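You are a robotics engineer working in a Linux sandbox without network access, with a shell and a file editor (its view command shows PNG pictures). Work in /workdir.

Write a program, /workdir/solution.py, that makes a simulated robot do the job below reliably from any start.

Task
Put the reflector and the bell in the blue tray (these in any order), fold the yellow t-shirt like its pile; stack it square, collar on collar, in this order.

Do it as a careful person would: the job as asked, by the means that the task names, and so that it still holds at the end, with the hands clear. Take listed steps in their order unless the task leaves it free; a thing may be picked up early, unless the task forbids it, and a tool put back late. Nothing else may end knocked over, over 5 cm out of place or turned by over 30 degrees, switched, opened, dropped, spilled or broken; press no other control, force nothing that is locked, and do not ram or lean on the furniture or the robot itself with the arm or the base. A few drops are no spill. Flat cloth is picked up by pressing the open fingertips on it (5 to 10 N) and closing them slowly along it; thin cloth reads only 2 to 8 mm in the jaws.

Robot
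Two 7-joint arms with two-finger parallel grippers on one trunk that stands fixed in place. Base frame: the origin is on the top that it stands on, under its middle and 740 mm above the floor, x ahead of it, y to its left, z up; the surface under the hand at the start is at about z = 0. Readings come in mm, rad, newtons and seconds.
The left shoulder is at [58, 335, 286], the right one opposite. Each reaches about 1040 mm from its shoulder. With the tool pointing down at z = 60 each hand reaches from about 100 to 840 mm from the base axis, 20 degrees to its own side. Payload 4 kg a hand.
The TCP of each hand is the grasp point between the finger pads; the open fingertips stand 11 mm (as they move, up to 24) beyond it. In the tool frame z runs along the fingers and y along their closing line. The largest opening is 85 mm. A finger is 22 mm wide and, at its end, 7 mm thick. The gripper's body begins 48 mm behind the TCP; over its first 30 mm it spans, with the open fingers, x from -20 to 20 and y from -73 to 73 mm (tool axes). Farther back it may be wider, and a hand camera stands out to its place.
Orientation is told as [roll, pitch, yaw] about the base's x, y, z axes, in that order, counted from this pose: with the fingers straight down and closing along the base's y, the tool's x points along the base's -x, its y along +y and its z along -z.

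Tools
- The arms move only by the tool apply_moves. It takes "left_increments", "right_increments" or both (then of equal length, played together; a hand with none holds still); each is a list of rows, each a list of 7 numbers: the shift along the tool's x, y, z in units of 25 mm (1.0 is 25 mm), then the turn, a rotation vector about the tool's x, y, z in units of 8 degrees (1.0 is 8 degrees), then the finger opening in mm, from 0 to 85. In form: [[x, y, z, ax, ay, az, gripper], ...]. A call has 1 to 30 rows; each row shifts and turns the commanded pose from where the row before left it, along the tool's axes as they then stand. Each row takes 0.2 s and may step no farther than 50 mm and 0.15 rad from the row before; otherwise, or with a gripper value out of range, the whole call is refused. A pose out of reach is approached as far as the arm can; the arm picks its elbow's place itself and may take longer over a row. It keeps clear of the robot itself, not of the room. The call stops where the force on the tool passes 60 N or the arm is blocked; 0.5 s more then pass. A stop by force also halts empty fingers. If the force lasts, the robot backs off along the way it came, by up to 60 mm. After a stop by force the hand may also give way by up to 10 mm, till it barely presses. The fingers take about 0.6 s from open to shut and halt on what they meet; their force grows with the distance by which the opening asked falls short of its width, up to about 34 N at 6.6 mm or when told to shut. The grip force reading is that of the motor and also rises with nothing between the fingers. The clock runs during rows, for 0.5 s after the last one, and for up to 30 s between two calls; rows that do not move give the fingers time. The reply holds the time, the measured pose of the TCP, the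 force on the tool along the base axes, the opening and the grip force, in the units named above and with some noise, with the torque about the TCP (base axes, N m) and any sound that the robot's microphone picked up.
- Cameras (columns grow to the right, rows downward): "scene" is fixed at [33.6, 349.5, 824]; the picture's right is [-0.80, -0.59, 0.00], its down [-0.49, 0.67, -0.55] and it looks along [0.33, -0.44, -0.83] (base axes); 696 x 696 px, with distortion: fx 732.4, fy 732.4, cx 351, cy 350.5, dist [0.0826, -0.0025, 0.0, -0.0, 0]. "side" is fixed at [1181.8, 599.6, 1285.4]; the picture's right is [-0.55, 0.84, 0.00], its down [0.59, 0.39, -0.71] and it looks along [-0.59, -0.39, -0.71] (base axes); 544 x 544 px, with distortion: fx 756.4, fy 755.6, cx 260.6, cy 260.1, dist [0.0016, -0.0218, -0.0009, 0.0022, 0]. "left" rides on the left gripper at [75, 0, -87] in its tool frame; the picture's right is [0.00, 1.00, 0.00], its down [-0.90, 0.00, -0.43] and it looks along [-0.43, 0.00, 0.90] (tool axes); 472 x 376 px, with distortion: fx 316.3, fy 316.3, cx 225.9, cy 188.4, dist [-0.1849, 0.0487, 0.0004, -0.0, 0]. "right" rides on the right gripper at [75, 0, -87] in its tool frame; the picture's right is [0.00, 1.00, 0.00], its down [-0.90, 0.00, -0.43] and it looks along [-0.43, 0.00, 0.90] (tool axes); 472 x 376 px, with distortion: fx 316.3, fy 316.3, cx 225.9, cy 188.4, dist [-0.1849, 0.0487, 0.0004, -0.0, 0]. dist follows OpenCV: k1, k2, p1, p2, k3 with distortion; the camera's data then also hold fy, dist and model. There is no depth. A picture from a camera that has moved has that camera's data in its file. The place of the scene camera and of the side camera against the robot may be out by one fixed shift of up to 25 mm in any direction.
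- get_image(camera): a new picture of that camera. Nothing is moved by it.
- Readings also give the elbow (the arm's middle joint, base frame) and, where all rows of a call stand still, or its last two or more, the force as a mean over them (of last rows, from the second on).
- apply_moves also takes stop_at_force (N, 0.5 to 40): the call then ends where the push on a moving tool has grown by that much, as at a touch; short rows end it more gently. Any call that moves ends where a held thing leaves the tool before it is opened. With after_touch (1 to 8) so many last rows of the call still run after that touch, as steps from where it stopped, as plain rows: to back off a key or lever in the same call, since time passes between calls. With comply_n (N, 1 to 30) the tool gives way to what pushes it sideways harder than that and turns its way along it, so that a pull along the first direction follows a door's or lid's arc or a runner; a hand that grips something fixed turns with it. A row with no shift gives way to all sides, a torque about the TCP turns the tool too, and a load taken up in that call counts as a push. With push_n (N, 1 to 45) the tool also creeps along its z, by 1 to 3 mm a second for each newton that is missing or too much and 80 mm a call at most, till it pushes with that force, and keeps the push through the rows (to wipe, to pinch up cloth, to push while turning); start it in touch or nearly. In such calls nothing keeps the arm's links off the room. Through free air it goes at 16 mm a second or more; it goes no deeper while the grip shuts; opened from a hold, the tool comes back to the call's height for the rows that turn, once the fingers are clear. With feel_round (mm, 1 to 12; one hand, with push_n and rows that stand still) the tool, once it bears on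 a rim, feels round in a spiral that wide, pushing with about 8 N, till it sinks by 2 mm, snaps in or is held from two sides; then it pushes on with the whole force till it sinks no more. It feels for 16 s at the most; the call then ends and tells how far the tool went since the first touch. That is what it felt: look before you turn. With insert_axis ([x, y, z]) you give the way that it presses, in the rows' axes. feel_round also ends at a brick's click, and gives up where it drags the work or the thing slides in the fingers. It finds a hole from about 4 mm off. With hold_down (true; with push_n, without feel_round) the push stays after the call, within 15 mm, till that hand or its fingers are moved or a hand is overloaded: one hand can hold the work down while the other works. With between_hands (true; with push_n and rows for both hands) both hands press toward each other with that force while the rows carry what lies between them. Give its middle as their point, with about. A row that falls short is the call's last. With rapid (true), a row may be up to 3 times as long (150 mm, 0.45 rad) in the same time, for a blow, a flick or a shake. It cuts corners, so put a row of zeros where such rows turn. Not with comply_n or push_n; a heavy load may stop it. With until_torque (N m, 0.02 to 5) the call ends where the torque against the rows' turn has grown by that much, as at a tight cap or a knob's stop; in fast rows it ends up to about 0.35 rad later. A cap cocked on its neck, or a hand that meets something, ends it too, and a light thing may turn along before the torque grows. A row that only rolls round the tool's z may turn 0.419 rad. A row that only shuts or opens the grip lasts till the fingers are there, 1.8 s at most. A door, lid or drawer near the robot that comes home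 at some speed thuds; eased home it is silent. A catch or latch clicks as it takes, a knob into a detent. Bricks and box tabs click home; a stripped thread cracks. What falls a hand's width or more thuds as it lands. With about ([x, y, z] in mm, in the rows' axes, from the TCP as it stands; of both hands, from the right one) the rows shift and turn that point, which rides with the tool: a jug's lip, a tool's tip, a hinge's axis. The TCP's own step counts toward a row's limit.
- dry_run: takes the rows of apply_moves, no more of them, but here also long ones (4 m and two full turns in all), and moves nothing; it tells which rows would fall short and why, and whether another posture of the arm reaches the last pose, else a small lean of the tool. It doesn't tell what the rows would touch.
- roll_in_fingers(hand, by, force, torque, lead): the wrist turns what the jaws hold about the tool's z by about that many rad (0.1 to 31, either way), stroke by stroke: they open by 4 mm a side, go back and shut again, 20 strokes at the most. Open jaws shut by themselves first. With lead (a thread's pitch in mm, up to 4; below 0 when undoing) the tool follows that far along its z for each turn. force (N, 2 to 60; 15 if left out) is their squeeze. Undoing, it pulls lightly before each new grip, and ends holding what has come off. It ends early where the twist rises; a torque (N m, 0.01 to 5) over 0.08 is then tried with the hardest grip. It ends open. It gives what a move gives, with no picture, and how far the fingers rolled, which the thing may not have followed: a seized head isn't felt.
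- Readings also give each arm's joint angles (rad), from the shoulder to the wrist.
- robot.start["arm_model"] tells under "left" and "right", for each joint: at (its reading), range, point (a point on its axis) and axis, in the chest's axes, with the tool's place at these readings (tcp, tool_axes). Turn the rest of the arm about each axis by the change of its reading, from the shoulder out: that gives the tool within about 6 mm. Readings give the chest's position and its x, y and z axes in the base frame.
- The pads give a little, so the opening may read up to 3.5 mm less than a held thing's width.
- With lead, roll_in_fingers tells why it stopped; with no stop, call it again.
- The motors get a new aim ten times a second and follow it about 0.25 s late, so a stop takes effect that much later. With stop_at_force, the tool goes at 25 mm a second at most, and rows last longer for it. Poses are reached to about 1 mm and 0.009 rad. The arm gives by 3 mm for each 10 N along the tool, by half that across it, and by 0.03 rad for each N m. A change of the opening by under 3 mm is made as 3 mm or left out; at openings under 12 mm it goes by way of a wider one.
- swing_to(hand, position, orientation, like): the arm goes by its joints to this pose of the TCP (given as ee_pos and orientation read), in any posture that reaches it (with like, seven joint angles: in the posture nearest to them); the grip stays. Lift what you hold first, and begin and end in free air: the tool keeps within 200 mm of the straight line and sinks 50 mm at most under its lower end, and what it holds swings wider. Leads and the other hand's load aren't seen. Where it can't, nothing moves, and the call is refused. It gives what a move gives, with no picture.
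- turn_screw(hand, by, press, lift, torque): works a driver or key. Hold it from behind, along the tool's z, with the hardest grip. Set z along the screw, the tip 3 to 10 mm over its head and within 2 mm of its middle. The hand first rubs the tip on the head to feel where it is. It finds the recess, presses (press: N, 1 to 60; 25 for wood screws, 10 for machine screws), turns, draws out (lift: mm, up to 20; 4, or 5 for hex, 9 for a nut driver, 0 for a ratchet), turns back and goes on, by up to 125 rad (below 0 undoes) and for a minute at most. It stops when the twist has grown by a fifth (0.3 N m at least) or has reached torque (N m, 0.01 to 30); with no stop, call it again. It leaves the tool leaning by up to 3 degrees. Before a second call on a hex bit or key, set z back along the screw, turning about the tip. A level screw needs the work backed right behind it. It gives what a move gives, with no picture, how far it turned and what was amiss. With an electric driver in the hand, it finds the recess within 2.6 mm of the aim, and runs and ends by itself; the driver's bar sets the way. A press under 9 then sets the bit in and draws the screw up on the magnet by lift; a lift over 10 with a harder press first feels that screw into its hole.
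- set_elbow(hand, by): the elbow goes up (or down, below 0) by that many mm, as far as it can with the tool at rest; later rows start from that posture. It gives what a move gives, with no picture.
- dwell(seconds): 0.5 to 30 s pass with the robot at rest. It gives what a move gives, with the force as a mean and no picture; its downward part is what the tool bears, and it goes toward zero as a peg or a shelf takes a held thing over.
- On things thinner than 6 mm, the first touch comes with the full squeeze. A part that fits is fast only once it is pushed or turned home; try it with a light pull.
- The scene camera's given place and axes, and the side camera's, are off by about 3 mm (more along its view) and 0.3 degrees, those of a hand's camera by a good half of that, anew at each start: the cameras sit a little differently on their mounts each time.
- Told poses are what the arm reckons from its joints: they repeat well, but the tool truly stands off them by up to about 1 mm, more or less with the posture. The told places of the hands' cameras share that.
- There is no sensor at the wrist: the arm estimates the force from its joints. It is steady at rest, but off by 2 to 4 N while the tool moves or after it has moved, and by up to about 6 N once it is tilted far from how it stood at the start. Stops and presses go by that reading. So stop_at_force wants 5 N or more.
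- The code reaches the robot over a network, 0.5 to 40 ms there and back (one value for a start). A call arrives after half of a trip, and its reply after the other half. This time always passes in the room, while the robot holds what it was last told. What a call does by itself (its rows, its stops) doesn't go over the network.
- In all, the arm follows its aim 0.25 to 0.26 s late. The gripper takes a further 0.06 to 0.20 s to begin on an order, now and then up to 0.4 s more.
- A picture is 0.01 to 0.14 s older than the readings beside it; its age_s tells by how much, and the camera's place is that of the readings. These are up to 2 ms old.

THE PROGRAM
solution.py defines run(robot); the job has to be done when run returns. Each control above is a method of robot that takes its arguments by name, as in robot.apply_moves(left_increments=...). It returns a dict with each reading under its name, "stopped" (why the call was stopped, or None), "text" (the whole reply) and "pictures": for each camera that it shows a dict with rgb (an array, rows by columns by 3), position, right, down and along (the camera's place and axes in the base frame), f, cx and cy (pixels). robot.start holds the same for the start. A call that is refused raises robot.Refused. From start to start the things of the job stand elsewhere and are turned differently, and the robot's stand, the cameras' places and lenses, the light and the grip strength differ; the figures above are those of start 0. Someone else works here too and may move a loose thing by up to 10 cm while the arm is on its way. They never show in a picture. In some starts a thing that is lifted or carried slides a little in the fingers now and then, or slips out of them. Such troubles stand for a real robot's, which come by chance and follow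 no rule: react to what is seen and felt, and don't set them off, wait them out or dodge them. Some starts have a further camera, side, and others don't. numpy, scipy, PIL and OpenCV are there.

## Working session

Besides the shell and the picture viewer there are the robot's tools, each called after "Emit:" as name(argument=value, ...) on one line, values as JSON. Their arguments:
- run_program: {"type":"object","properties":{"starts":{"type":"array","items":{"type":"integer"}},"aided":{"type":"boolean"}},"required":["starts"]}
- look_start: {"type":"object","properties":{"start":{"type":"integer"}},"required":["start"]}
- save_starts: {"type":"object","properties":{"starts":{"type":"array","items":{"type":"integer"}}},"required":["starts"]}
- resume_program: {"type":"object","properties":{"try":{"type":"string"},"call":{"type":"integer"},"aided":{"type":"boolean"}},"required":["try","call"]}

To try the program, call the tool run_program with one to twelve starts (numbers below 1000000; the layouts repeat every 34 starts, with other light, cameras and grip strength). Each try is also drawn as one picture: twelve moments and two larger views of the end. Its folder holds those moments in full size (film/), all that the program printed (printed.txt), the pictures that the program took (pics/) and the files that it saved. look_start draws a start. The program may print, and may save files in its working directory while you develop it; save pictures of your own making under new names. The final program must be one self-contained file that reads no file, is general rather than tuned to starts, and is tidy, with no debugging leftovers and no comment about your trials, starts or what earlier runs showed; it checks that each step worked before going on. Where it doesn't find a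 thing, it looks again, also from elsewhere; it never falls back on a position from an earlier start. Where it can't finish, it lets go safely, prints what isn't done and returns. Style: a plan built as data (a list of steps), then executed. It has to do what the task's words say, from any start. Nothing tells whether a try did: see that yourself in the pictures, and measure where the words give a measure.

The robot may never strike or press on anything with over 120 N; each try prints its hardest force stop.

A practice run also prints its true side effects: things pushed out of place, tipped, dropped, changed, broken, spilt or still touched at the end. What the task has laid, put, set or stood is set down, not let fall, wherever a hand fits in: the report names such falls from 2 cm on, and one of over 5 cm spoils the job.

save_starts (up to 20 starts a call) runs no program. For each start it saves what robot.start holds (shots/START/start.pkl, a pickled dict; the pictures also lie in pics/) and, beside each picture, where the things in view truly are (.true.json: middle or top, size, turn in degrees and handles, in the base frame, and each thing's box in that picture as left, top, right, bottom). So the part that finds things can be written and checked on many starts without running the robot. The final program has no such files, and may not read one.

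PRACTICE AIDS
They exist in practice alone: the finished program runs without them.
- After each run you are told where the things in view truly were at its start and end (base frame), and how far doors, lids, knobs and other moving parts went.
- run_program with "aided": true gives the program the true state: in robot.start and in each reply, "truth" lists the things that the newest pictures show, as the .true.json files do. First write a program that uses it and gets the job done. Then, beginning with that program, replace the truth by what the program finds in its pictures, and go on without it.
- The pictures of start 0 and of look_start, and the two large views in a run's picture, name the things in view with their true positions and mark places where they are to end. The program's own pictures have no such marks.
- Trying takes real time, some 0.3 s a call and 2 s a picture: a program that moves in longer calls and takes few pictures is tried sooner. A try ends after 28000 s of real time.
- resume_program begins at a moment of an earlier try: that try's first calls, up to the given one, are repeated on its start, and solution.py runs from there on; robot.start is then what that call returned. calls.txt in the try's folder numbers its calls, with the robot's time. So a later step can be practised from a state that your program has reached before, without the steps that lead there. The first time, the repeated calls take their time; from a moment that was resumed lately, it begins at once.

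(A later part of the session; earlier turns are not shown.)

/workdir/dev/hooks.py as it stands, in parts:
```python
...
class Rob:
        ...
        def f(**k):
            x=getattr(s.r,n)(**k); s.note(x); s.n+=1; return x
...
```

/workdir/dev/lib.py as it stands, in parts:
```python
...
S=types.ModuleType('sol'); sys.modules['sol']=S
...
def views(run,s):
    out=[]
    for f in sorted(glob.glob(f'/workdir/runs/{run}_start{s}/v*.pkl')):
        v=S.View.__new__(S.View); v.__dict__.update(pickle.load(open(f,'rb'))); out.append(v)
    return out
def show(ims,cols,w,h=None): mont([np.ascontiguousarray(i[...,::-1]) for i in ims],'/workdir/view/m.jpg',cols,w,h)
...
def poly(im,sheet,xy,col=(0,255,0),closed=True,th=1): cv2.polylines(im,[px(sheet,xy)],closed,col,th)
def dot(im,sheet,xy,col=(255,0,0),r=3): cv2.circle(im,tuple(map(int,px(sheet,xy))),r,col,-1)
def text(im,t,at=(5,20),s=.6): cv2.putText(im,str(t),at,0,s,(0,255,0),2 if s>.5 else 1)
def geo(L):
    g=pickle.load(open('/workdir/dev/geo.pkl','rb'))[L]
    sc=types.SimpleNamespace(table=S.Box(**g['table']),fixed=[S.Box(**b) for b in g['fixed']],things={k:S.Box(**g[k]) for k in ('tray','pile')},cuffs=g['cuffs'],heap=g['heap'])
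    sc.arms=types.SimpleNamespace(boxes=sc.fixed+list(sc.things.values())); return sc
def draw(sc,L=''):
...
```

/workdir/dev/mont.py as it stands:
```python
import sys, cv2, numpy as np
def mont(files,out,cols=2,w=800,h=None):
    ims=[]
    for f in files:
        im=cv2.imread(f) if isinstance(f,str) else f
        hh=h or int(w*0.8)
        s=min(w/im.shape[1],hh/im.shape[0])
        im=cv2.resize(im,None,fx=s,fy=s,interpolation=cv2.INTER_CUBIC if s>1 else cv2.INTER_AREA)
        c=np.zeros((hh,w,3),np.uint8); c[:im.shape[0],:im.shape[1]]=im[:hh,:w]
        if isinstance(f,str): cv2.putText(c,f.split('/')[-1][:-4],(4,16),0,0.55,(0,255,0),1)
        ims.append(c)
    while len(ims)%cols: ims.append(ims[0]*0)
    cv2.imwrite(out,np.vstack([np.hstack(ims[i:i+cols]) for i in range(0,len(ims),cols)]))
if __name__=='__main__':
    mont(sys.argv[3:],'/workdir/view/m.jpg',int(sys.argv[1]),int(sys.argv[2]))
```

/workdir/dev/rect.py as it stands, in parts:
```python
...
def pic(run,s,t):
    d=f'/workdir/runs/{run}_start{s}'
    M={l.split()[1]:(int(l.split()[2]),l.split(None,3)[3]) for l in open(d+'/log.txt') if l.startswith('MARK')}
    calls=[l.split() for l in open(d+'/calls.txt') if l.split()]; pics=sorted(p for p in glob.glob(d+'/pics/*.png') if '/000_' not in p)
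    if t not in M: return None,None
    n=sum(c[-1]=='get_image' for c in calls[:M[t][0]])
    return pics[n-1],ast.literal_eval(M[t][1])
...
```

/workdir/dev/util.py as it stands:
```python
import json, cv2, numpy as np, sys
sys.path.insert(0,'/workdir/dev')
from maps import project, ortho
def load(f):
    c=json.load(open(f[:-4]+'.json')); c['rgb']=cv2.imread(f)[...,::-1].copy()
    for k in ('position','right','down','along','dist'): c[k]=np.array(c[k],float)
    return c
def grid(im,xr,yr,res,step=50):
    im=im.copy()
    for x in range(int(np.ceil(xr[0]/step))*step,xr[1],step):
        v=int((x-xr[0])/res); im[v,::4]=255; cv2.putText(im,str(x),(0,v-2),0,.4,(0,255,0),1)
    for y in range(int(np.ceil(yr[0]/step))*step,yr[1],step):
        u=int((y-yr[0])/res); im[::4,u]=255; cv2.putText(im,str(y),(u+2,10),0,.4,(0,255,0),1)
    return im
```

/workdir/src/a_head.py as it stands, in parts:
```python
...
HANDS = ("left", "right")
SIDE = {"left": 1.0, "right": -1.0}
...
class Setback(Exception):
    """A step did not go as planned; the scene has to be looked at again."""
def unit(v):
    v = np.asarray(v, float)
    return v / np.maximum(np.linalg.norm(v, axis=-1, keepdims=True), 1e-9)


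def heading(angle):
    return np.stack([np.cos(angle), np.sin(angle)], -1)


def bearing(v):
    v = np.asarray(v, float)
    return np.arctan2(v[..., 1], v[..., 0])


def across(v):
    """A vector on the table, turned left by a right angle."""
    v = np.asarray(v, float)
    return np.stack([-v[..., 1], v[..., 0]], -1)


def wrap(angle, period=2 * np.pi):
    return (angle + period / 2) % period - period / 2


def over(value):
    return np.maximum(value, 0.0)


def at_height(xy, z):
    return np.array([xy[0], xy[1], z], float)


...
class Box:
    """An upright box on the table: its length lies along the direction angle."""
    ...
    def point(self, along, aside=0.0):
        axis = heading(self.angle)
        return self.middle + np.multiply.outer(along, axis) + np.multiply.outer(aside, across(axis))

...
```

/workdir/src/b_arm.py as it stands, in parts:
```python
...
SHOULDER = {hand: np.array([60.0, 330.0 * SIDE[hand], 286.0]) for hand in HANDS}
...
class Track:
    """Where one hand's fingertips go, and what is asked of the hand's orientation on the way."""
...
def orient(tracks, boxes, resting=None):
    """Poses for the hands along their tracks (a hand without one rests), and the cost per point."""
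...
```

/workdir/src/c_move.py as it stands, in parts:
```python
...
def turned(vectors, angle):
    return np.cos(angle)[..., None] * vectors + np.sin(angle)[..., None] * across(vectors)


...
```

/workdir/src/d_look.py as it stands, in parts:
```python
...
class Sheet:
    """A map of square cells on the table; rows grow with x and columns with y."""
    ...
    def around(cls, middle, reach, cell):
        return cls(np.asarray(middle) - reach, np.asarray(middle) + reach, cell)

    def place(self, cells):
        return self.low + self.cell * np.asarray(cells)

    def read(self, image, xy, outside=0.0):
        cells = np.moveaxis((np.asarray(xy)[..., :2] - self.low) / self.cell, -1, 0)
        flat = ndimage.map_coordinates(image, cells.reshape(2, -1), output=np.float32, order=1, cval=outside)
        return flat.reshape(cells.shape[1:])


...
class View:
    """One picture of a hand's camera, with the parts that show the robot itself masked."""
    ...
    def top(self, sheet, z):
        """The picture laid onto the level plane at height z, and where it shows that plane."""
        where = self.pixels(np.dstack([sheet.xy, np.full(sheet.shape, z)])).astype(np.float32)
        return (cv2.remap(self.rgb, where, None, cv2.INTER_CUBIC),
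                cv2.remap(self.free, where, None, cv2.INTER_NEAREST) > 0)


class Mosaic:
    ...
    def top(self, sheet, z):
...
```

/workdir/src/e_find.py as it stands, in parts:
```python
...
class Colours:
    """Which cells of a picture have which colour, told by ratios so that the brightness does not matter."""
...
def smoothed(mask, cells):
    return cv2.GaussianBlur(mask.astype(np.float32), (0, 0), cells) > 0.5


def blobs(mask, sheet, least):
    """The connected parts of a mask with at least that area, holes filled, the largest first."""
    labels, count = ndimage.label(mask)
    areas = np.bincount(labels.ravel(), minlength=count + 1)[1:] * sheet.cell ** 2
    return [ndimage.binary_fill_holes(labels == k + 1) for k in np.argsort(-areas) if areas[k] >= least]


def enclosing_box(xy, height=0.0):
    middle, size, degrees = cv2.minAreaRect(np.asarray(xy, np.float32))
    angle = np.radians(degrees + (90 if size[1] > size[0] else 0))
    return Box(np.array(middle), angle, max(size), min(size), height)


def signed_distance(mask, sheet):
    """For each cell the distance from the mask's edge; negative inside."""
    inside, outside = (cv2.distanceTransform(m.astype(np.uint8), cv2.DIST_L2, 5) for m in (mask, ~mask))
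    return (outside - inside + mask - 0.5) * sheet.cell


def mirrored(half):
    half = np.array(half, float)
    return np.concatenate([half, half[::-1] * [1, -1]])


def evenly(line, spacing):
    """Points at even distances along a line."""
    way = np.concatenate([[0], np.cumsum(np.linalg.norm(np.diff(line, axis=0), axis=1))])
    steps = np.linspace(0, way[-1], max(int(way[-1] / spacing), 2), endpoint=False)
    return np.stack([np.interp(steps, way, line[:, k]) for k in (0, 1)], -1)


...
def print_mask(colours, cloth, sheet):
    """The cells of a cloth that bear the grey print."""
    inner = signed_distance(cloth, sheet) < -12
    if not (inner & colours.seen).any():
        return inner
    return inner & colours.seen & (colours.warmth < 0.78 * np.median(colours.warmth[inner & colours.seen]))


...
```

```bash
cd /workdir && cat > src/g_cloth.py <<'E'
# ---------------------------------------------------------------- seeing the shirt

# A spread shirt, measured from the middle of its hem as (toward the collar, aside).
SHIRT_LENGTH, BODY_HALF, ARMPIT, CUFF = 432.0, 158.0, 250.0, (332.0, 228.0)
SPREAD_HALF = [(0, 0), (0, BODY_HALF), (ARMPIT, BODY_HALF), (265, 195), CUFF, (398, 140), (SHIRT_LENGTH, 52), (424, 0)]


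@dataclass
class Corner:
    place: np.ndarray
    inward: np.ndarray
    angle: float

    def inside(self, depth):
        return self.place + depth * self.inward


def cover(box, view, sheet, z):
    """The cells of the plane at height z in which a picture shows a box."""
    corners = box.corners() - view.position[:2]
    levels = [view.position[:2] + corners * (view.position[2] - z) / (view.position[2] - h) for h in (0, box.height)]
    cells = (np.concatenate(levels) - sheet.low) / sheet.cell
    return cv2.fillConvexPoly(np.zeros(sheet.shape, np.uint8), cv2.convexHull(cells[:, ::-1].astype(np.int32)), 1) > 0


class Cloth:
    """The largest yellow cloth in a picture, leaving out a box, as it lies at height z."""

    def __init__(self, view, middle, z, without=None):
        self.sheet = sheet = Sheet.around(middle, 420, 2.0)
        self.colours = colours = Colours(*view.top(sheet, z))
        yellow = smoothed(colours.yellow, 1.0)
        if without is not None:
            yellow &= ~cover(without, view, sheet, z)
        parts = blobs(ndimage.binary_opening(yellow, iterations=2), sheet, 12000)
        if not parts:
            raise Setback("the shirt is not in sight")
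        self.mask = parts[0]
        self.area = self.mask.sum() * sheet.cell ** 2
        self.box = enclosing_box(sheet.xy[self.mask], 110.0)
        self.distances = signed_distance(self.mask, sheet)
        line = max(cv2.findContours(self.mask.astype(np.uint8), cv2.RETR_EXTERNAL, cv2.CHAIN_APPROX_NONE)[0], key=len)
        self.edge = evenly(sheet.place(np.concatenate([line, line[:1]])[:, 0, ::-1]), 3.0)
        self.hidden = 3.0 * (sheet.read(cv2.erode(colours.seen.astype(np.uint8), np.ones((5, 5))), self.edge) < 1).sum()
        self.printed = print_mask(colours, self.mask, sheet)

    def distance(self, xy):
        return self.sheet.read(self.distances, xy, 100.0)

    def corners(self):
        """The places where the outline turns outward sharply."""
        edge = ndimage.gaussian_filter1d(self.edge, 0.8, axis=0, mode="wrap")
        back, ahead = (unit(np.roll(edge, steps, 0) - edge) for steps in (8, -8))
        inward = unit(back + ahead)
        angle = np.where(self.distance(edge + 8 * inward) < 0, np.arccos(np.clip((back * ahead).sum(1), -1, 1)), np.pi)
        sharpest = (angle < np.radians(135)) & (angle == ndimage.minimum_filter1d(angle, 13, mode="wrap"))
        return [Corner(self.edge[k], inward[k], angle[k]) for k in np.flatnonzero(sharpest)]

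    def far_corners(self):
        """Pairs of corners, the sharpest and farthest apart first."""
        return sorted(itertools.combinations(self.corners(), 2), key=lambda pair: (
            40 * (pair[0].angle + pair[1].angle) - np.linalg.norm(pair[0].place - pair[1].place)))

    def hem(self):
        """The two corners of a straight edge as long as the hem, with sides that run off it squarely."""
        fits = []
        for first, second in itertools.combinations(self.corners(), 2):
            width = np.linalg.norm(first.place - second.place)
            if not 1.55 * BODY_HALF < width < 2.18 * BODY_HALF:
                continue
            inward = across(unit(first.place - second.place))
            inward *= np.sign(inward @ (first.inward + second.inward))
            edge = np.abs(self.distance(np.linspace(first.place, second.place, 20))).mean()
            sides = np.abs(self.distance([corner.place + depth * inward for corner in (first, second)
                                          for depth in (30, 60, 90, 120)])).mean()
            fits.append((edge + 0.6 * sides + abs(width - 2 * BODY_HALF) / 10, first, second))
        misfit, *corners = min(fits, key=lambda fit: fit[0], default=(np.inf,))
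        return corners if misfit < 20 else None

    def extent(self, frame, low, high):
        """The outermost offsets to the right and to the left of a frame's axis, between two distances along it."""
        local = frame.local(self.edge)
        aside = local[(local[:, 0] > low) & (local[:, 0] < high), 1]
        if not (aside < 0).any() or not (aside > 0).any():
            raise Setback("the shirt does not lie where it was laid")
        return np.array([np.median(aside[aside < 0]), np.median(aside[aside > 0])])
E
cat > dev/t.py <<'E'
from lib import *
import re
ims=[]
for d in sorted(glob.glob('/workdir/runs/010_*')+glob.glob('/workdir/runs/011_*')):
    run,s=re.match(r'.*/(\d+)_start(\d+)',d).groups(); sc=geo(int(s)%34)
    v=views(run,s)[-1]; o=np.array(v.truth['yellow t-shirt']['own_corners'])[:,:2]
    p=sc.things['pile']; big=S.Box(p.middle,p.angle,p.length+16,p.width+16,42)
    c=S.Cloth(v,sc.heap,3,big); sh=c.sheet; im=v.top(sh,3)[0].copy()
    poly(im,sh,c.edge)
    for k in c.corners(): dot(im,sh,k.place,(0,0,255),2)
    a,b=c.far_corners()[0]; poly(im,sh,[a.place,b.place],(255,0,0))
    for q in o[2:]: dot(im,sh,q,(255,0,255),2)
    a,b=sorted((a,b),key=lambda k:np.linalg.norm(k.place-o[2]))
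    u=S.unit(o[2]-o[3]); f=lambda p:np.round([p@u,p@S.across(u)])
    print(s,f(a.place-o[2]),f(b.place-o[3]),round(np.degrees(a.angle)),round(np.degrees(b.angle)),c.area,c.hidden,bool(c.hem()),np.round(v.position[:2]-sc.heap),round(v.position[2]))
    im=im[120:300,120:300].copy(); text(im,s); ims.append(im)
show(ims,6,330,330)
E
python3 dev/t.py
```

```text
39 [15. -9.] [-29.  -4.] 105 108 31484.0 0.0 False [-34. -10.] 411
42 [ 17. -13.] [-26.  -7.] 100 106 31824.0 0.0 False [54. -8.] 405
43 [ 15. -10.] [-28.  -6.] 100 109 31124.0 0.0 False [-32. -48.] 413
47 [19. -7.] [-24.  -5.] 105 106 31008.0 0.0 False [-35. -38.] 408
48 [ 16. -13.] [-27.  -8.] 104 108 31596.0 0.0 False [ 24. -42.] 406
49 [14. -7.] [-27.  -4.] 107 104 31852.0 0.0 False [ 59. -11.] 407
53 [ 16. -10.] [-24.  -5.] 107 110 31272.0 0.0 False [ 14. -38.] 411
55 [18. -6.] [-28.  -4.] 105 105 32220.0 0.0 False [ 53. -24.] 403
56 [18. -7.] [-23.  -3.] 103 106 31800.0 0.0 False [49. 24.] 406
57 [17. -7.] [-27.  -4.] 106 105 32336.0 0.0 False [54. -4.] 403
58 [13. -9.] [-28.  -5.] 107 105 32124.0 0.0 False [ 55. -22.] 403
60 [16. -9.] [-26.  -2.] 100 111 30936.0 0.0 False [ 13. -38.] 412
35 [18. -9.] [-24.  -4.] 103 107 31852.0 0.0 False [18. 48.] 403
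44 [20. -7.] [-22.  -4.] 106 109 32016.0 0.0 False [46. 37.] 412
45 [13. -9.] [-30.  -5.] 102 105 32060.0 0.0 False [-33.  47.] 412
50 [19. -9.] [-22.  -3.] 104 106 31912.0 0.0 False [47. 22.] 405
58 [13. -9.] [-27.  -5.] 109 105 32140.0 0.0 False [61.  3.] 403
61 [19. -8.] [-23.  -3.] 104 107 31056.0 0.0 False [-36. -41.] 414
62 [ 12. -11.] [-30.  -7.] 105 112 32200.0 0.0 False [19. 39.] 414
63 [18. -8.] [-24.  -3.] 106 108 32252.0 0.0 False [47. 23.] 402
64 [19. -4.] [-24.  -3.] 105 110 32500.0 0.0 False [46. 25.] 403
65 [14. -9.] [-24.  -2.] 107 106 30820.0 0.0 False [ 14. -35.] 414
66 [16. -3.] [-27.   0.] 103 106 32260.0 0.0 False [46. 44.] 412
67 [15. -8.] [-26.  -3.] 105 111 32068.0 0.0 False [42. 40.] 408
```

View /workdir/view/m.jpg

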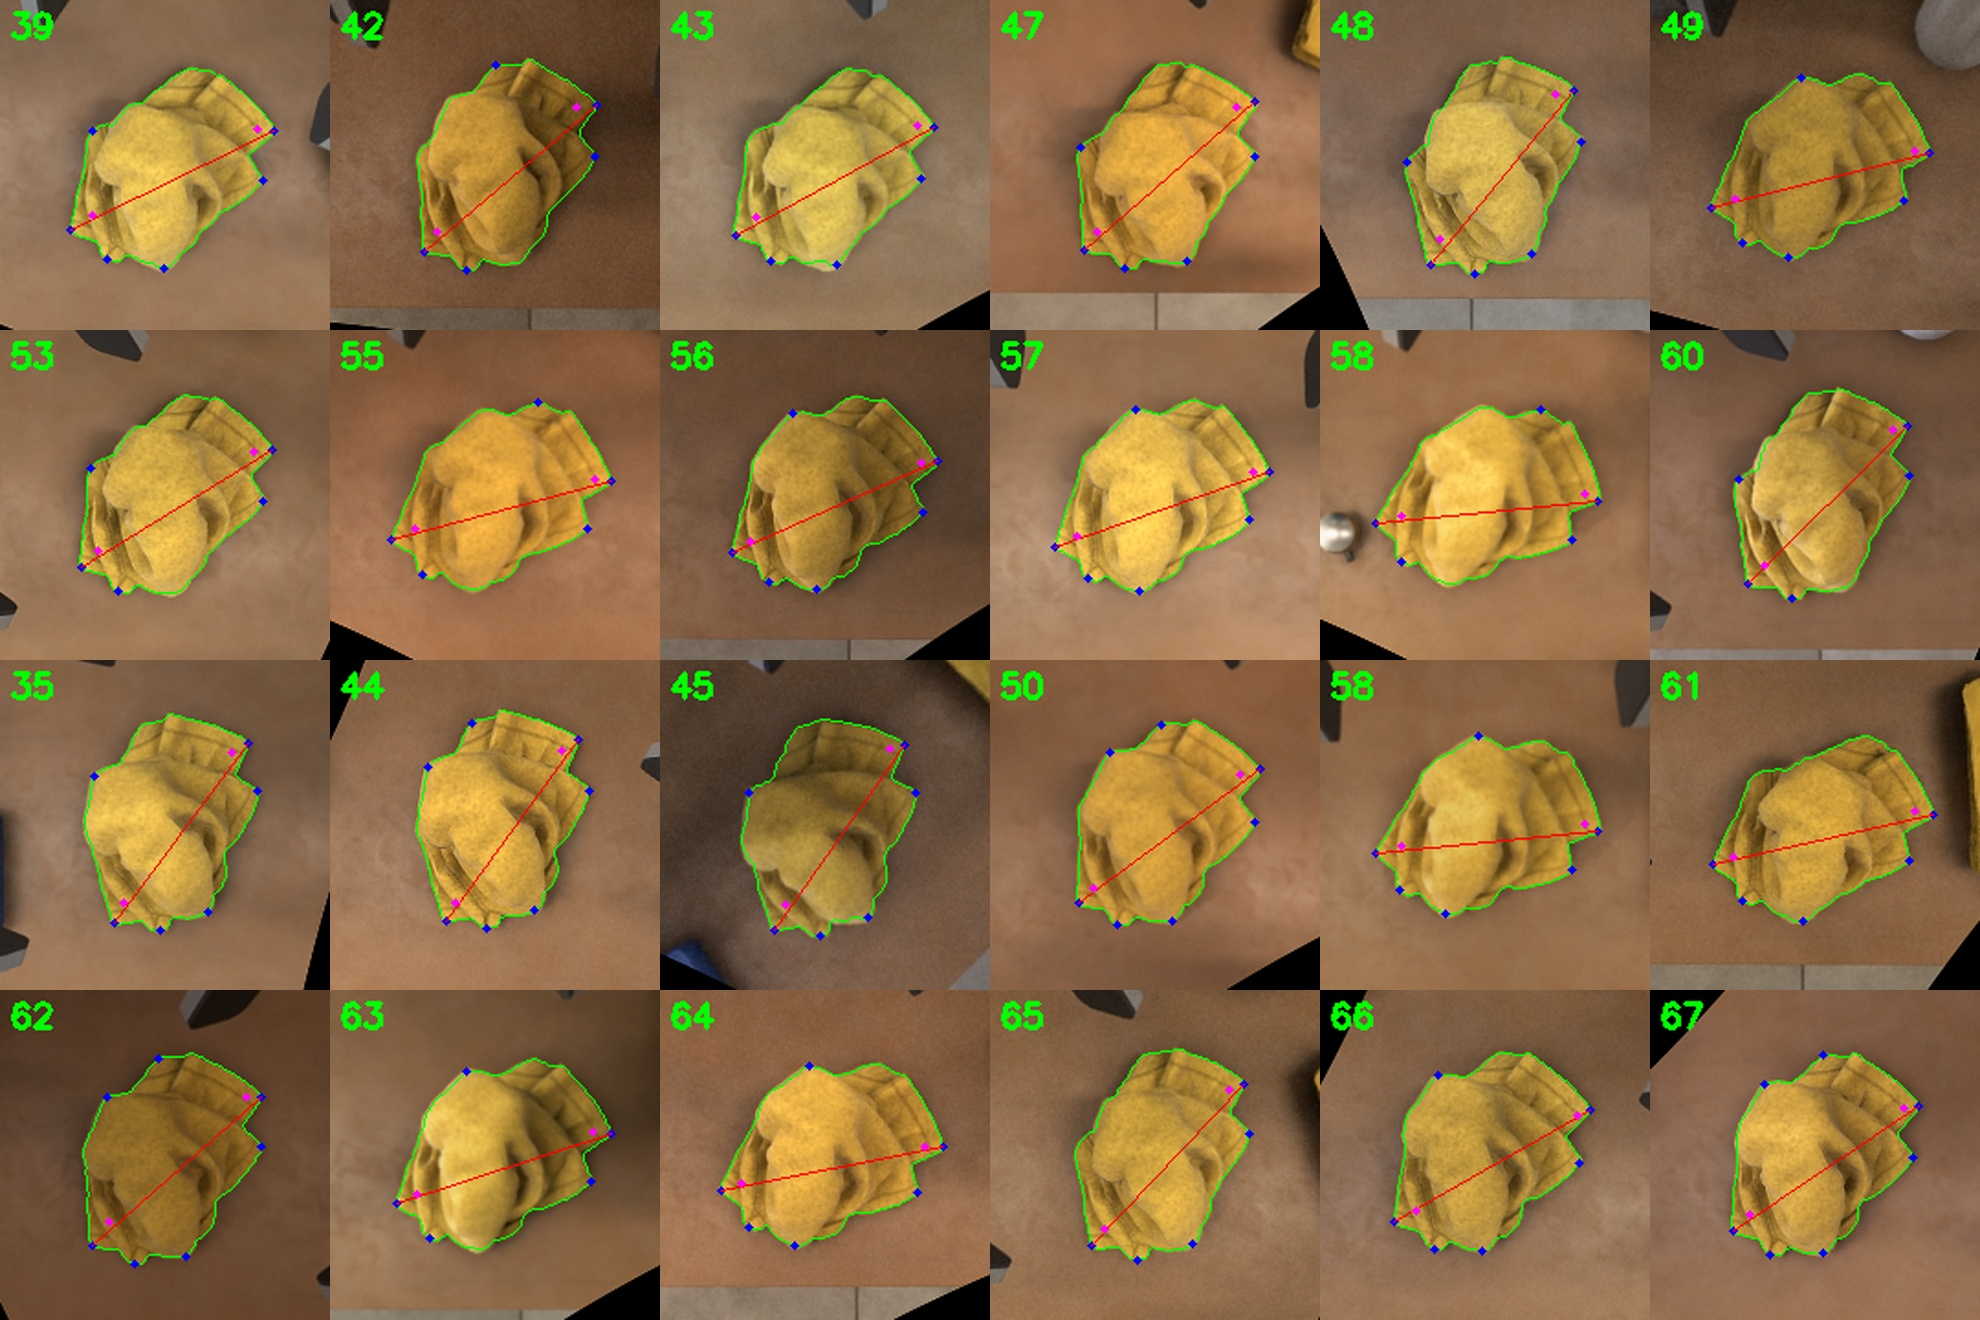

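```bash
cd /workdir && cat > dev/t.py <<'E'
from lib import *
import rect, util
ims=[]
for s in (16,50,84,78,112,35,1,14,48,82,9,43):
  for t in ('up','flat'):
    try: f,T=rect.pic('008',s,t)
    except Exception as e: f=None
    if not f: continue
    v=S.View(util.load(f),[]); sc=geo(s%34); o=np.array(T['own_corners'])[:,:2]
    p=sc.things['pile']; big=S.Box(p.middle,p.angle,p.length+16,p.width+16,42)
    c=S.Cloth(v,T['centre'][:2],4,big); sh=c.sheet; im=v.top(sh,4)[0].copy()
    poly(im,sh,c.edge)
    for k in c.corners(): dot(im,sh,k.place,(0,0,255),2)
    h=c.hem()
    if h: poly(im,sh,[k.place for k in h],(255,0,0))
    im[c.printed]=(0,255,255)
    for q in o: dot(im,sh,q,(255,0,255),2)
    print(s,t,c.area,c.hidden,h and round(np.linalg.norm(h[0].place-h[1].place)),c.printed.sum()*4)
    im=im[60:360,60:360].copy(); text(im,s); ims.append(im)
show(ims,5,400,400)
E
python3 dev/t.py
```

```text
16 up 101884.0 15.0 311 2156
16 flat 147552.0 0.0 None 0
50 up 103728.0 45.0 303 2176
50 flat 141608.0 0.0 None 0
84 up 102868.0 0.0 308 1564
84 flat 139064.0 0.0 314 0
78 up 105264.0 0.0 306 1724
78 flat 137392.0 0.0 306 0
112 up 102496.0 0.0 316 1644
112 flat 146032.0 0.0 317 0
35 up 104872.0 0.0 304 2068
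35 flat 143176.0 72.0 291 0
1 up 103784.0 0.0 313 1796
1 flat 141600.0 81.0 292 0
```

View /workdir/view/m.jpg

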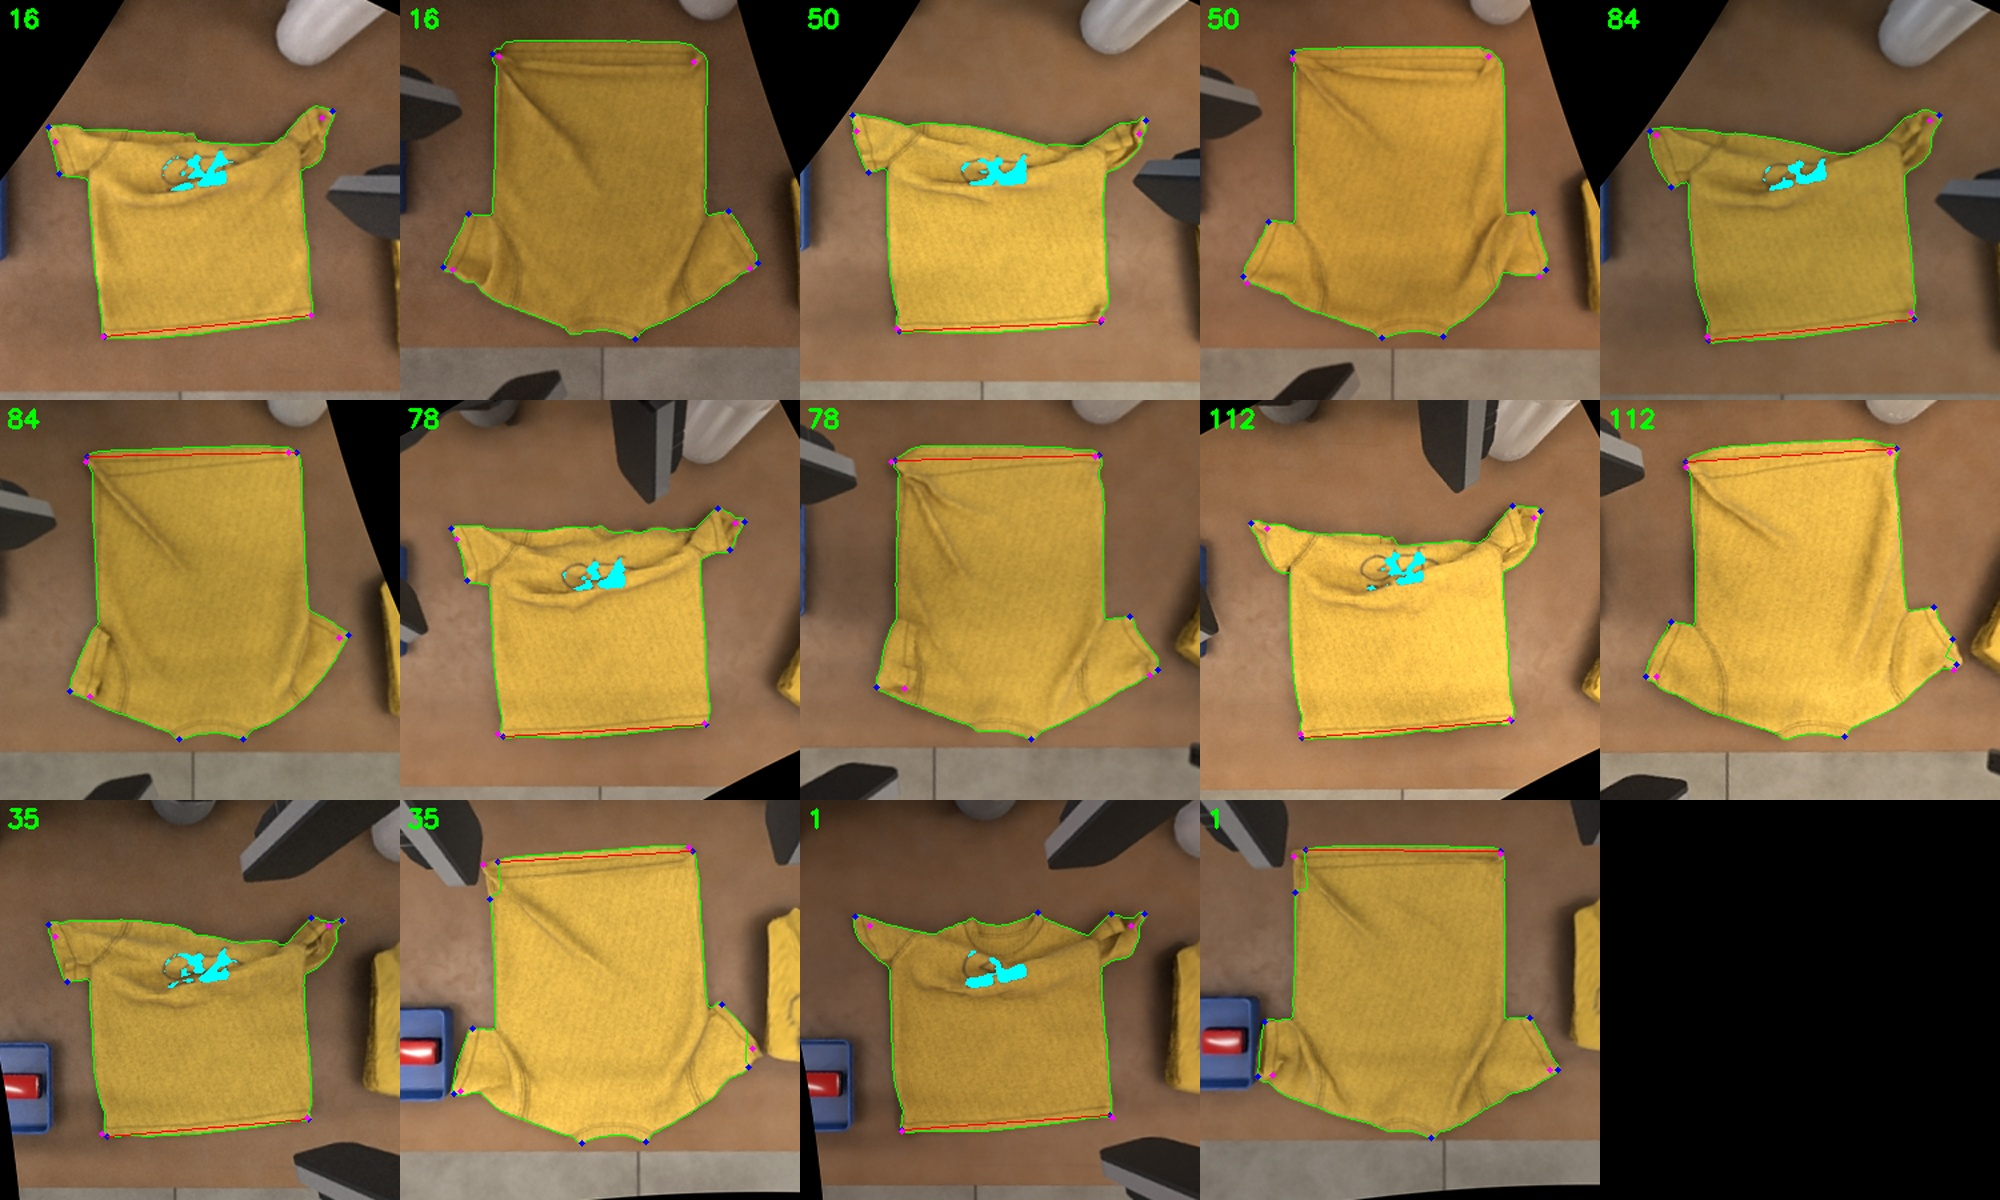

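```bash
cd /workdir && cat > src/h_fold.py <<'E'
# ---------------------------------------------------------------- planning the shirt's moves

FOLD_LINE, PACKET_LENGTH = 94.0, 222.0
HEM_INSET, HEM_SPAN, CUFF_SPAN = 12.0, 296.0, 410.0


def lay_way(end, axis, length, laid):
    """The way that lays hanging cloth out along an axis, moving against it and dragging the cloth a little."""
    taut = min(laid - 60, 0.75 * length)
    steps = [(laid + 35, length + 10), (laid - 0.4 * taut, length - 0.4 * taut), (laid - taut, length - taut + 5), (0, 10)]
    return np.array([at_height(end + along * axis, z) for along, z in steps])


def hang_tracks(pinches, span, way, axis):
    """Both hands lift their pinches (left, right), draw them apart and follow the way side by side."""
    middle, line = np.mean(pinches, 0), pinches[0] - pinches[1]
    turn = wrap(bearing(across(axis)) - bearing(line))
    middles = np.concatenate([[at_height(middle, 1.5), at_height(middle, 90),
                               at_height(0.7 * middle + 0.3 * way[0, :2], way[0, 2] + 25)], way])
    turns = turn * np.array([0, 0, 0.6] + [1] * len(way))
    spans = np.array([np.linalg.norm(line), min(span, np.linalg.norm(line) + 30)] + [span] * (len(way) + 1))
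    offsets = np.column_stack([heading(bearing(line) + turns) * spans[:, None] / 2, 0 * spans])
    level = [True] + [False] * (len(middles) - 1)
    return {hand: Track(middles + SIDE[hand] * offsets, level, bearing(across(line)), 20, turns) for hand in HANDS}


def arc_track(start, end, heights, insist=10):
    """A pinch that is carried over in an arc, as when turning a page."""
    angles = np.linspace(0, np.pi, 5)
    xy = start + np.outer(1 - np.cos(angles), end - start) / 2
    z = np.linspace(*heights, 5) + 0.375 * np.linalg.norm(end - start) * np.sin(angles)
    return Track(np.column_stack([xy, z]), [True] + [False] * 4, bearing(end - start), insist)


def either_way(tracks):
    """The ways to share one or two tracks out to the hands."""
    return [dict(zip(hands, tracks)) for hands in (HANDS, HANDS[::-1])]


def easiest(options, boxes):
    return min((orient(tracks, boxes) for tracks in options), key=lambda result: result[1])


def side_tracks(frame, side, pinches, line=FOLD_LINE):
    """The arcs that fold pinches (along, aside) of one side over the fold line."""
    return [arc_track(frame.point(along, side * aside), frame.point(along, side * (2 * line - aside)), (1.5, 12))
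            for along, aside in pinches]


def half_tracks(frame, half_width=65.0):
    reach = 2 * (SHIRT_LENGTH - PACKET_LENGTH) - 45
    return [arc_track(frame.point(20, aside), frame.point(reach, aside), (2, 22)) for aside in (half_width, -half_width)]


def room(scene, xy):
    """The distance from places on the table to the nearest thing or part of the robot."""
    feet = np.array([(0, 0), SHOULDER["left"][:2], SHOULDER["right"][:2]])
    return np.min([box.distance(xy) for box in scene.arms.boxes]
                  + [np.linalg.norm(xy - foot, axis=-1) - 55 for foot in feet], 0)


def awkward(xy, hands=HANDS):
    """A rough measure of how far the hands have to lean to get to places on the table."""
    reach = [np.linalg.norm(xy - SHOULDER[hand][:2], axis=-1) for hand in hands]
    return np.min([(over(280 - r) / 85) ** 2 + (over(r - 660) / 85) ** 2 for r in reach], 0)


def frames_to_try(scene, rough_cost, count):
    """The frames (middle, angle) that a rough cost finds best, no two of them alike."""
    grid = np.array(list(itertools.product(np.arange(90, 700, 12), np.arange(-700, 701, 14),
                                           np.radians(np.arange(-90, 91, 7.5)))))
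    grid = grid[(scene.table.distance(grid) < -20) & (room(scene, grid[:, :2]) > 15)]

    def at(points):
        return grid[:, None, :2] + turned(np.array(points, float)[None], grid[:, 2:])

    cost, found = rough_cost(at), []
    left = cost.copy()
    for _ in range(count):
        best = left.argmin()
        found.append((cost[best], Box(grid[best, :2], grid[best, 2], 0, 0)))
        left[np.linalg.norm((grid - grid[best]) * [1.5, 1, 200], axis=1) < 45] = np.inf
    return found


def choose_frame(scene):
    """Where to spread the shirt for folding: the middle of its hem and the direction of its collar."""
    body = mirrored(evenly(np.array([(0, 0), (0, BODY_HALF), (370, BODY_HALF), (SHIRT_LENGTH, 0)], float), 45))
    hem, cuffs = mirrored([(0, BODY_HALF)]), mirrored([CUFF])

    def rough_cost(at):
        cost = (over(22 - room(scene, at(body))) / 8).max(1) ** 2
        cost += (over(45 - room(scene, at(hem))) / 15).sum(1) + (over(30 - room(scene, at(cuffs))) / 18).sum(1)
        cost += ((over(scene.table.distance(at(hem)) + 30) / 6) ** 2).sum(1)
        cost += ((over(scene.table.distance(at(cuffs)) + 25) / 14) ** 2).sum(1)
        cost += (over(scene.table.distance(at(body))).max(1) / 45) ** 2
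        cost += sum(awkward(at([(0, SIDE[hand] * BODY_HALF), (SHIRT_LENGTH, SIDE[hand] * BODY_HALF)]), [hand]).sum(1)
                    for hand in HANDS)
        return cost

    def full_cost(frame):
        axis = heading(frame.angle)
        way = lay_way(frame.point(HEM_INSET), axis, 420, 420)[[0, 2, 3]]
        lay = {hand: Track(way + at_height(SIDE[hand] * HEM_SPAN / 2 * across(axis), 0), [False] * 3) for hand in HANDS}
        moves = [[lay], either_way(half_tracks(frame))]
        moves += [either_way(side_tracks(frame, side, [(25, 145), (CUFF[0] - 10, CUFF[1] - 20)])) for side in (1, -1)]
        return [easiest(options, scene.arms.boxes)[1] for options in moves]

    found = [(cost, full_cost(frame), frame) for cost, frame in frames_to_try(scene, rough_cost, 10)]
    return sorted(found, key=lambda f: f[0] + sum(f[1]) / 3)
E
cat > dev/t.py <<'E'
from lib import *
import time
from multiprocessing import Pool
def one(L):
    sc=geo(L); t=time.time(); F=S.choose_frame(sc); im,sh=draw(sc,L)
    c,fc,f=F[0]; o=S.mirrored(S.SPREAD_HALF); poly(im,sh,f.point(o[:,0],o[:,1]))
    print(L,'%.0fs'%(time.time()-t),np.round(f.middle),round(np.degrees(f.angle)),round(c,1),np.round(fc,1),'|',[round(x[0]) for x in F],flush=True)
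    return im
with Pool(2) as p: ims=p.map(one,range(34))
show(ims,6,360,240)
E
OMP_NUM_THREADS=1 OPENBLAS_NUM_THREADS=1 timeout 570 python3 dev/t.py
```

```text
0 23s [ 138. -308.] 22 1.2 [0.5 2.5 0.5 1.3] | [1, 1, 2, 1, 1, 1, 1, 0, 1, 2]
5 24s [ 126. -294.] 30 1.6 [0.4 2.8 0.9 0.9] | [2, 1, 1, 1, 1, 0, 2, 2, 1, 2]
6 21s [ 138. -364.] 0 2.9 [1.  1.8 0.6 3. ] | [3, 2, 3, 4, 4, 4, 3, 4, 2, 3]
1 23s [ 198. -378.] 15 0.1 [0.8 1.  0.5 2.9] | [0, 0, 0, 0, 1, 0, 1, 0, 1, 1]
2 20s [90. 70.] 0 6.7 [0.9 5.4 0.4 0.8] | [7, 8, 6, 1, 2, 4, 5, 4, 8, 9]
7 22s [174.  56.] -30 0.4 [0.8 2.3 0.3 0.3] | [0, 1, 1, 1, 1, 1, 1, 1, 1, 1]
3 21s [90.  0.] 30 2.4 [2.3 8.4 1.  0.4] | [2, 3, 3, 2, 3, 3, 3, 2, 3, 2]
8 22s [ 150. -378.] 15 0.3 [0.7 2.2 0.7 2.9] | [0, 1, 2, 1, 2, 2, 2, 1, 2, 2]
4 21s [ 90. -56.] -38 3.8 [4.  5.  0.3 1.4] | [4, 2, 3, 2, 4, 2, 1, 1, 3, 2]
9 23s [ 138. -322.] 15 1.2 [0.6 3.  0.4 2. ] | [1, 2, 1, 1, 2, 2, 2, 1, 1, 1]
10 24s [ 174. -336.] 38 0.2 [0.4 2.  1.2 1.4] | [0, 0, 0, 0, 0, 0, 0, 0, 0, 0]
15 22s [ 90. -56.] -38 3.3 [4.  5.  0.3 1.4] | [3, 1, 2, 3, 3, 2, 2, 1, 1, 2]
11 22s [ 330. -406.] 45 0.2 [0.6 1.4 1.2 3.9] | [0, 1, 0, 1, 1, 1, 0, 1, 1, 1]
16 23s [ 174. -336.] 38 0.1 [0.4 2.  1.2 1.4] | [0, 0, 0, 0, 0, 0, 0, 0, 0, 0]
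12 21s [ 138. -364.] 0 3.0 [1.  1.8 0.6 3. ] | [3, 3, 2, 2, 2, 2, 3, 2, 2, 3]
17 22s [102.   0.] -38 0.8 [4.7 4.2 0.3 1.1] | [1, 1, 1, 1, 1, 1, 0, 1, 1, 1]
13 22s [90. 14.] -22 2.1 [1.2 5.5 0.3 0.6] | [2, 3, 3, 1, 2, 3, 2, 2, 3, 3]
18 21s [102.   0.] -38 0.8 [4.7 4.2 0.3 1.1] | [1, 1, 1, 1, 1, 0, 1, 1, 1, 1]
14 21s [ 186. -350.] 15 0.2 [0.7 1.2 0.4 2.6] | [0, 1, 1, 0, 0, 0, 1, 1, 0, 1]
19 22s [ 138. -322.] 22 1.1 [0.5 2.7 0.6 1.5] | [1, 1, 1, 1, 1, 1, 1, 1, 0, 1]
20 19s [ 150. -280.] 75 9.7 [47.3  4.8 13.1  0.7] | [10, 9, 7, 11, 9, 2, 4, 9, 4, 6]
25 21s [ 174. -336.] 38 0.1 [0.4 2.  1.2 1.4] | [0, 0, 0, 0, 0, 0, 0, 0, 0, 0]
21 21s [ 90. -56.] -38 2.8 [4.  5.  0.3 1.4] | [3, 1, 3, 2, 2, 3, 3, 1, 1, 2]
26 21s [ 102. -238.] 90 6.6 [46.2  5.3  5.1  3.4] | [7, 10, 8, 10, 9, 9, 2, 4, 9, 7]
22 24s [90. 14.] -22 2.1 [1.1 4.6 0.5 0.6] | [2, 3, 3, 3, 2, 2, 2, 3, 2, 3]
27 23s [ 138. -322.] 22 1.0 [0.5 2.7 0.6 1.5] | [1, 1, 1, 0, 1, 1, 2, 1, 1, 1]
23 25s [ 174. -336.] 38 0.1 [0.4 2.  1.2 1.4] | [0, 0, 0, 0, 0, 0, 0, 0, 0, 0]
28 23s [ 90. -14.] 22 2.0 [ 1.3 15.7  0.8  0.2] | [2, 3, 3, 3, 2, 2, 3, 3, 2, 2]
24 25s [ 90. -42.] -30 2.7 [1.9 4.5 0.3 1. ] | [3, 4, 3, 4, 1, 4, 3, 3, 3, 4]
29 26s [102.   0.] -38 0.8 [4.7 4.2 0.3 1.1] | [1, 1, 1, 1, 1, 1, 1, 0, 1, 1]
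30 25s [138.  28.] -15 1.8 [0.7 3.3 0.2 0.2] | [2, 1, 2, 1, 2, 2, 2, 1, 1, 1]
31 25s [102.   0.] -38 0.8 [4.7 4.2 0.3 1.1] | [1, 1, 1, 1, 1, 1, 0, 1, 1, 1]
32 24s [ 90. -14.] -22 2.3 [1.  4.9 0.2 0.6] | [2, 4, 4, 4, 3, 2, 2, 4, 3, 2]
33 23s [90. 28.] -15 2.6 [0.9 4.9 0.2 0.4] | [3, 3, 3, 4, 4, 1, 4, 4, 2, 3]
```

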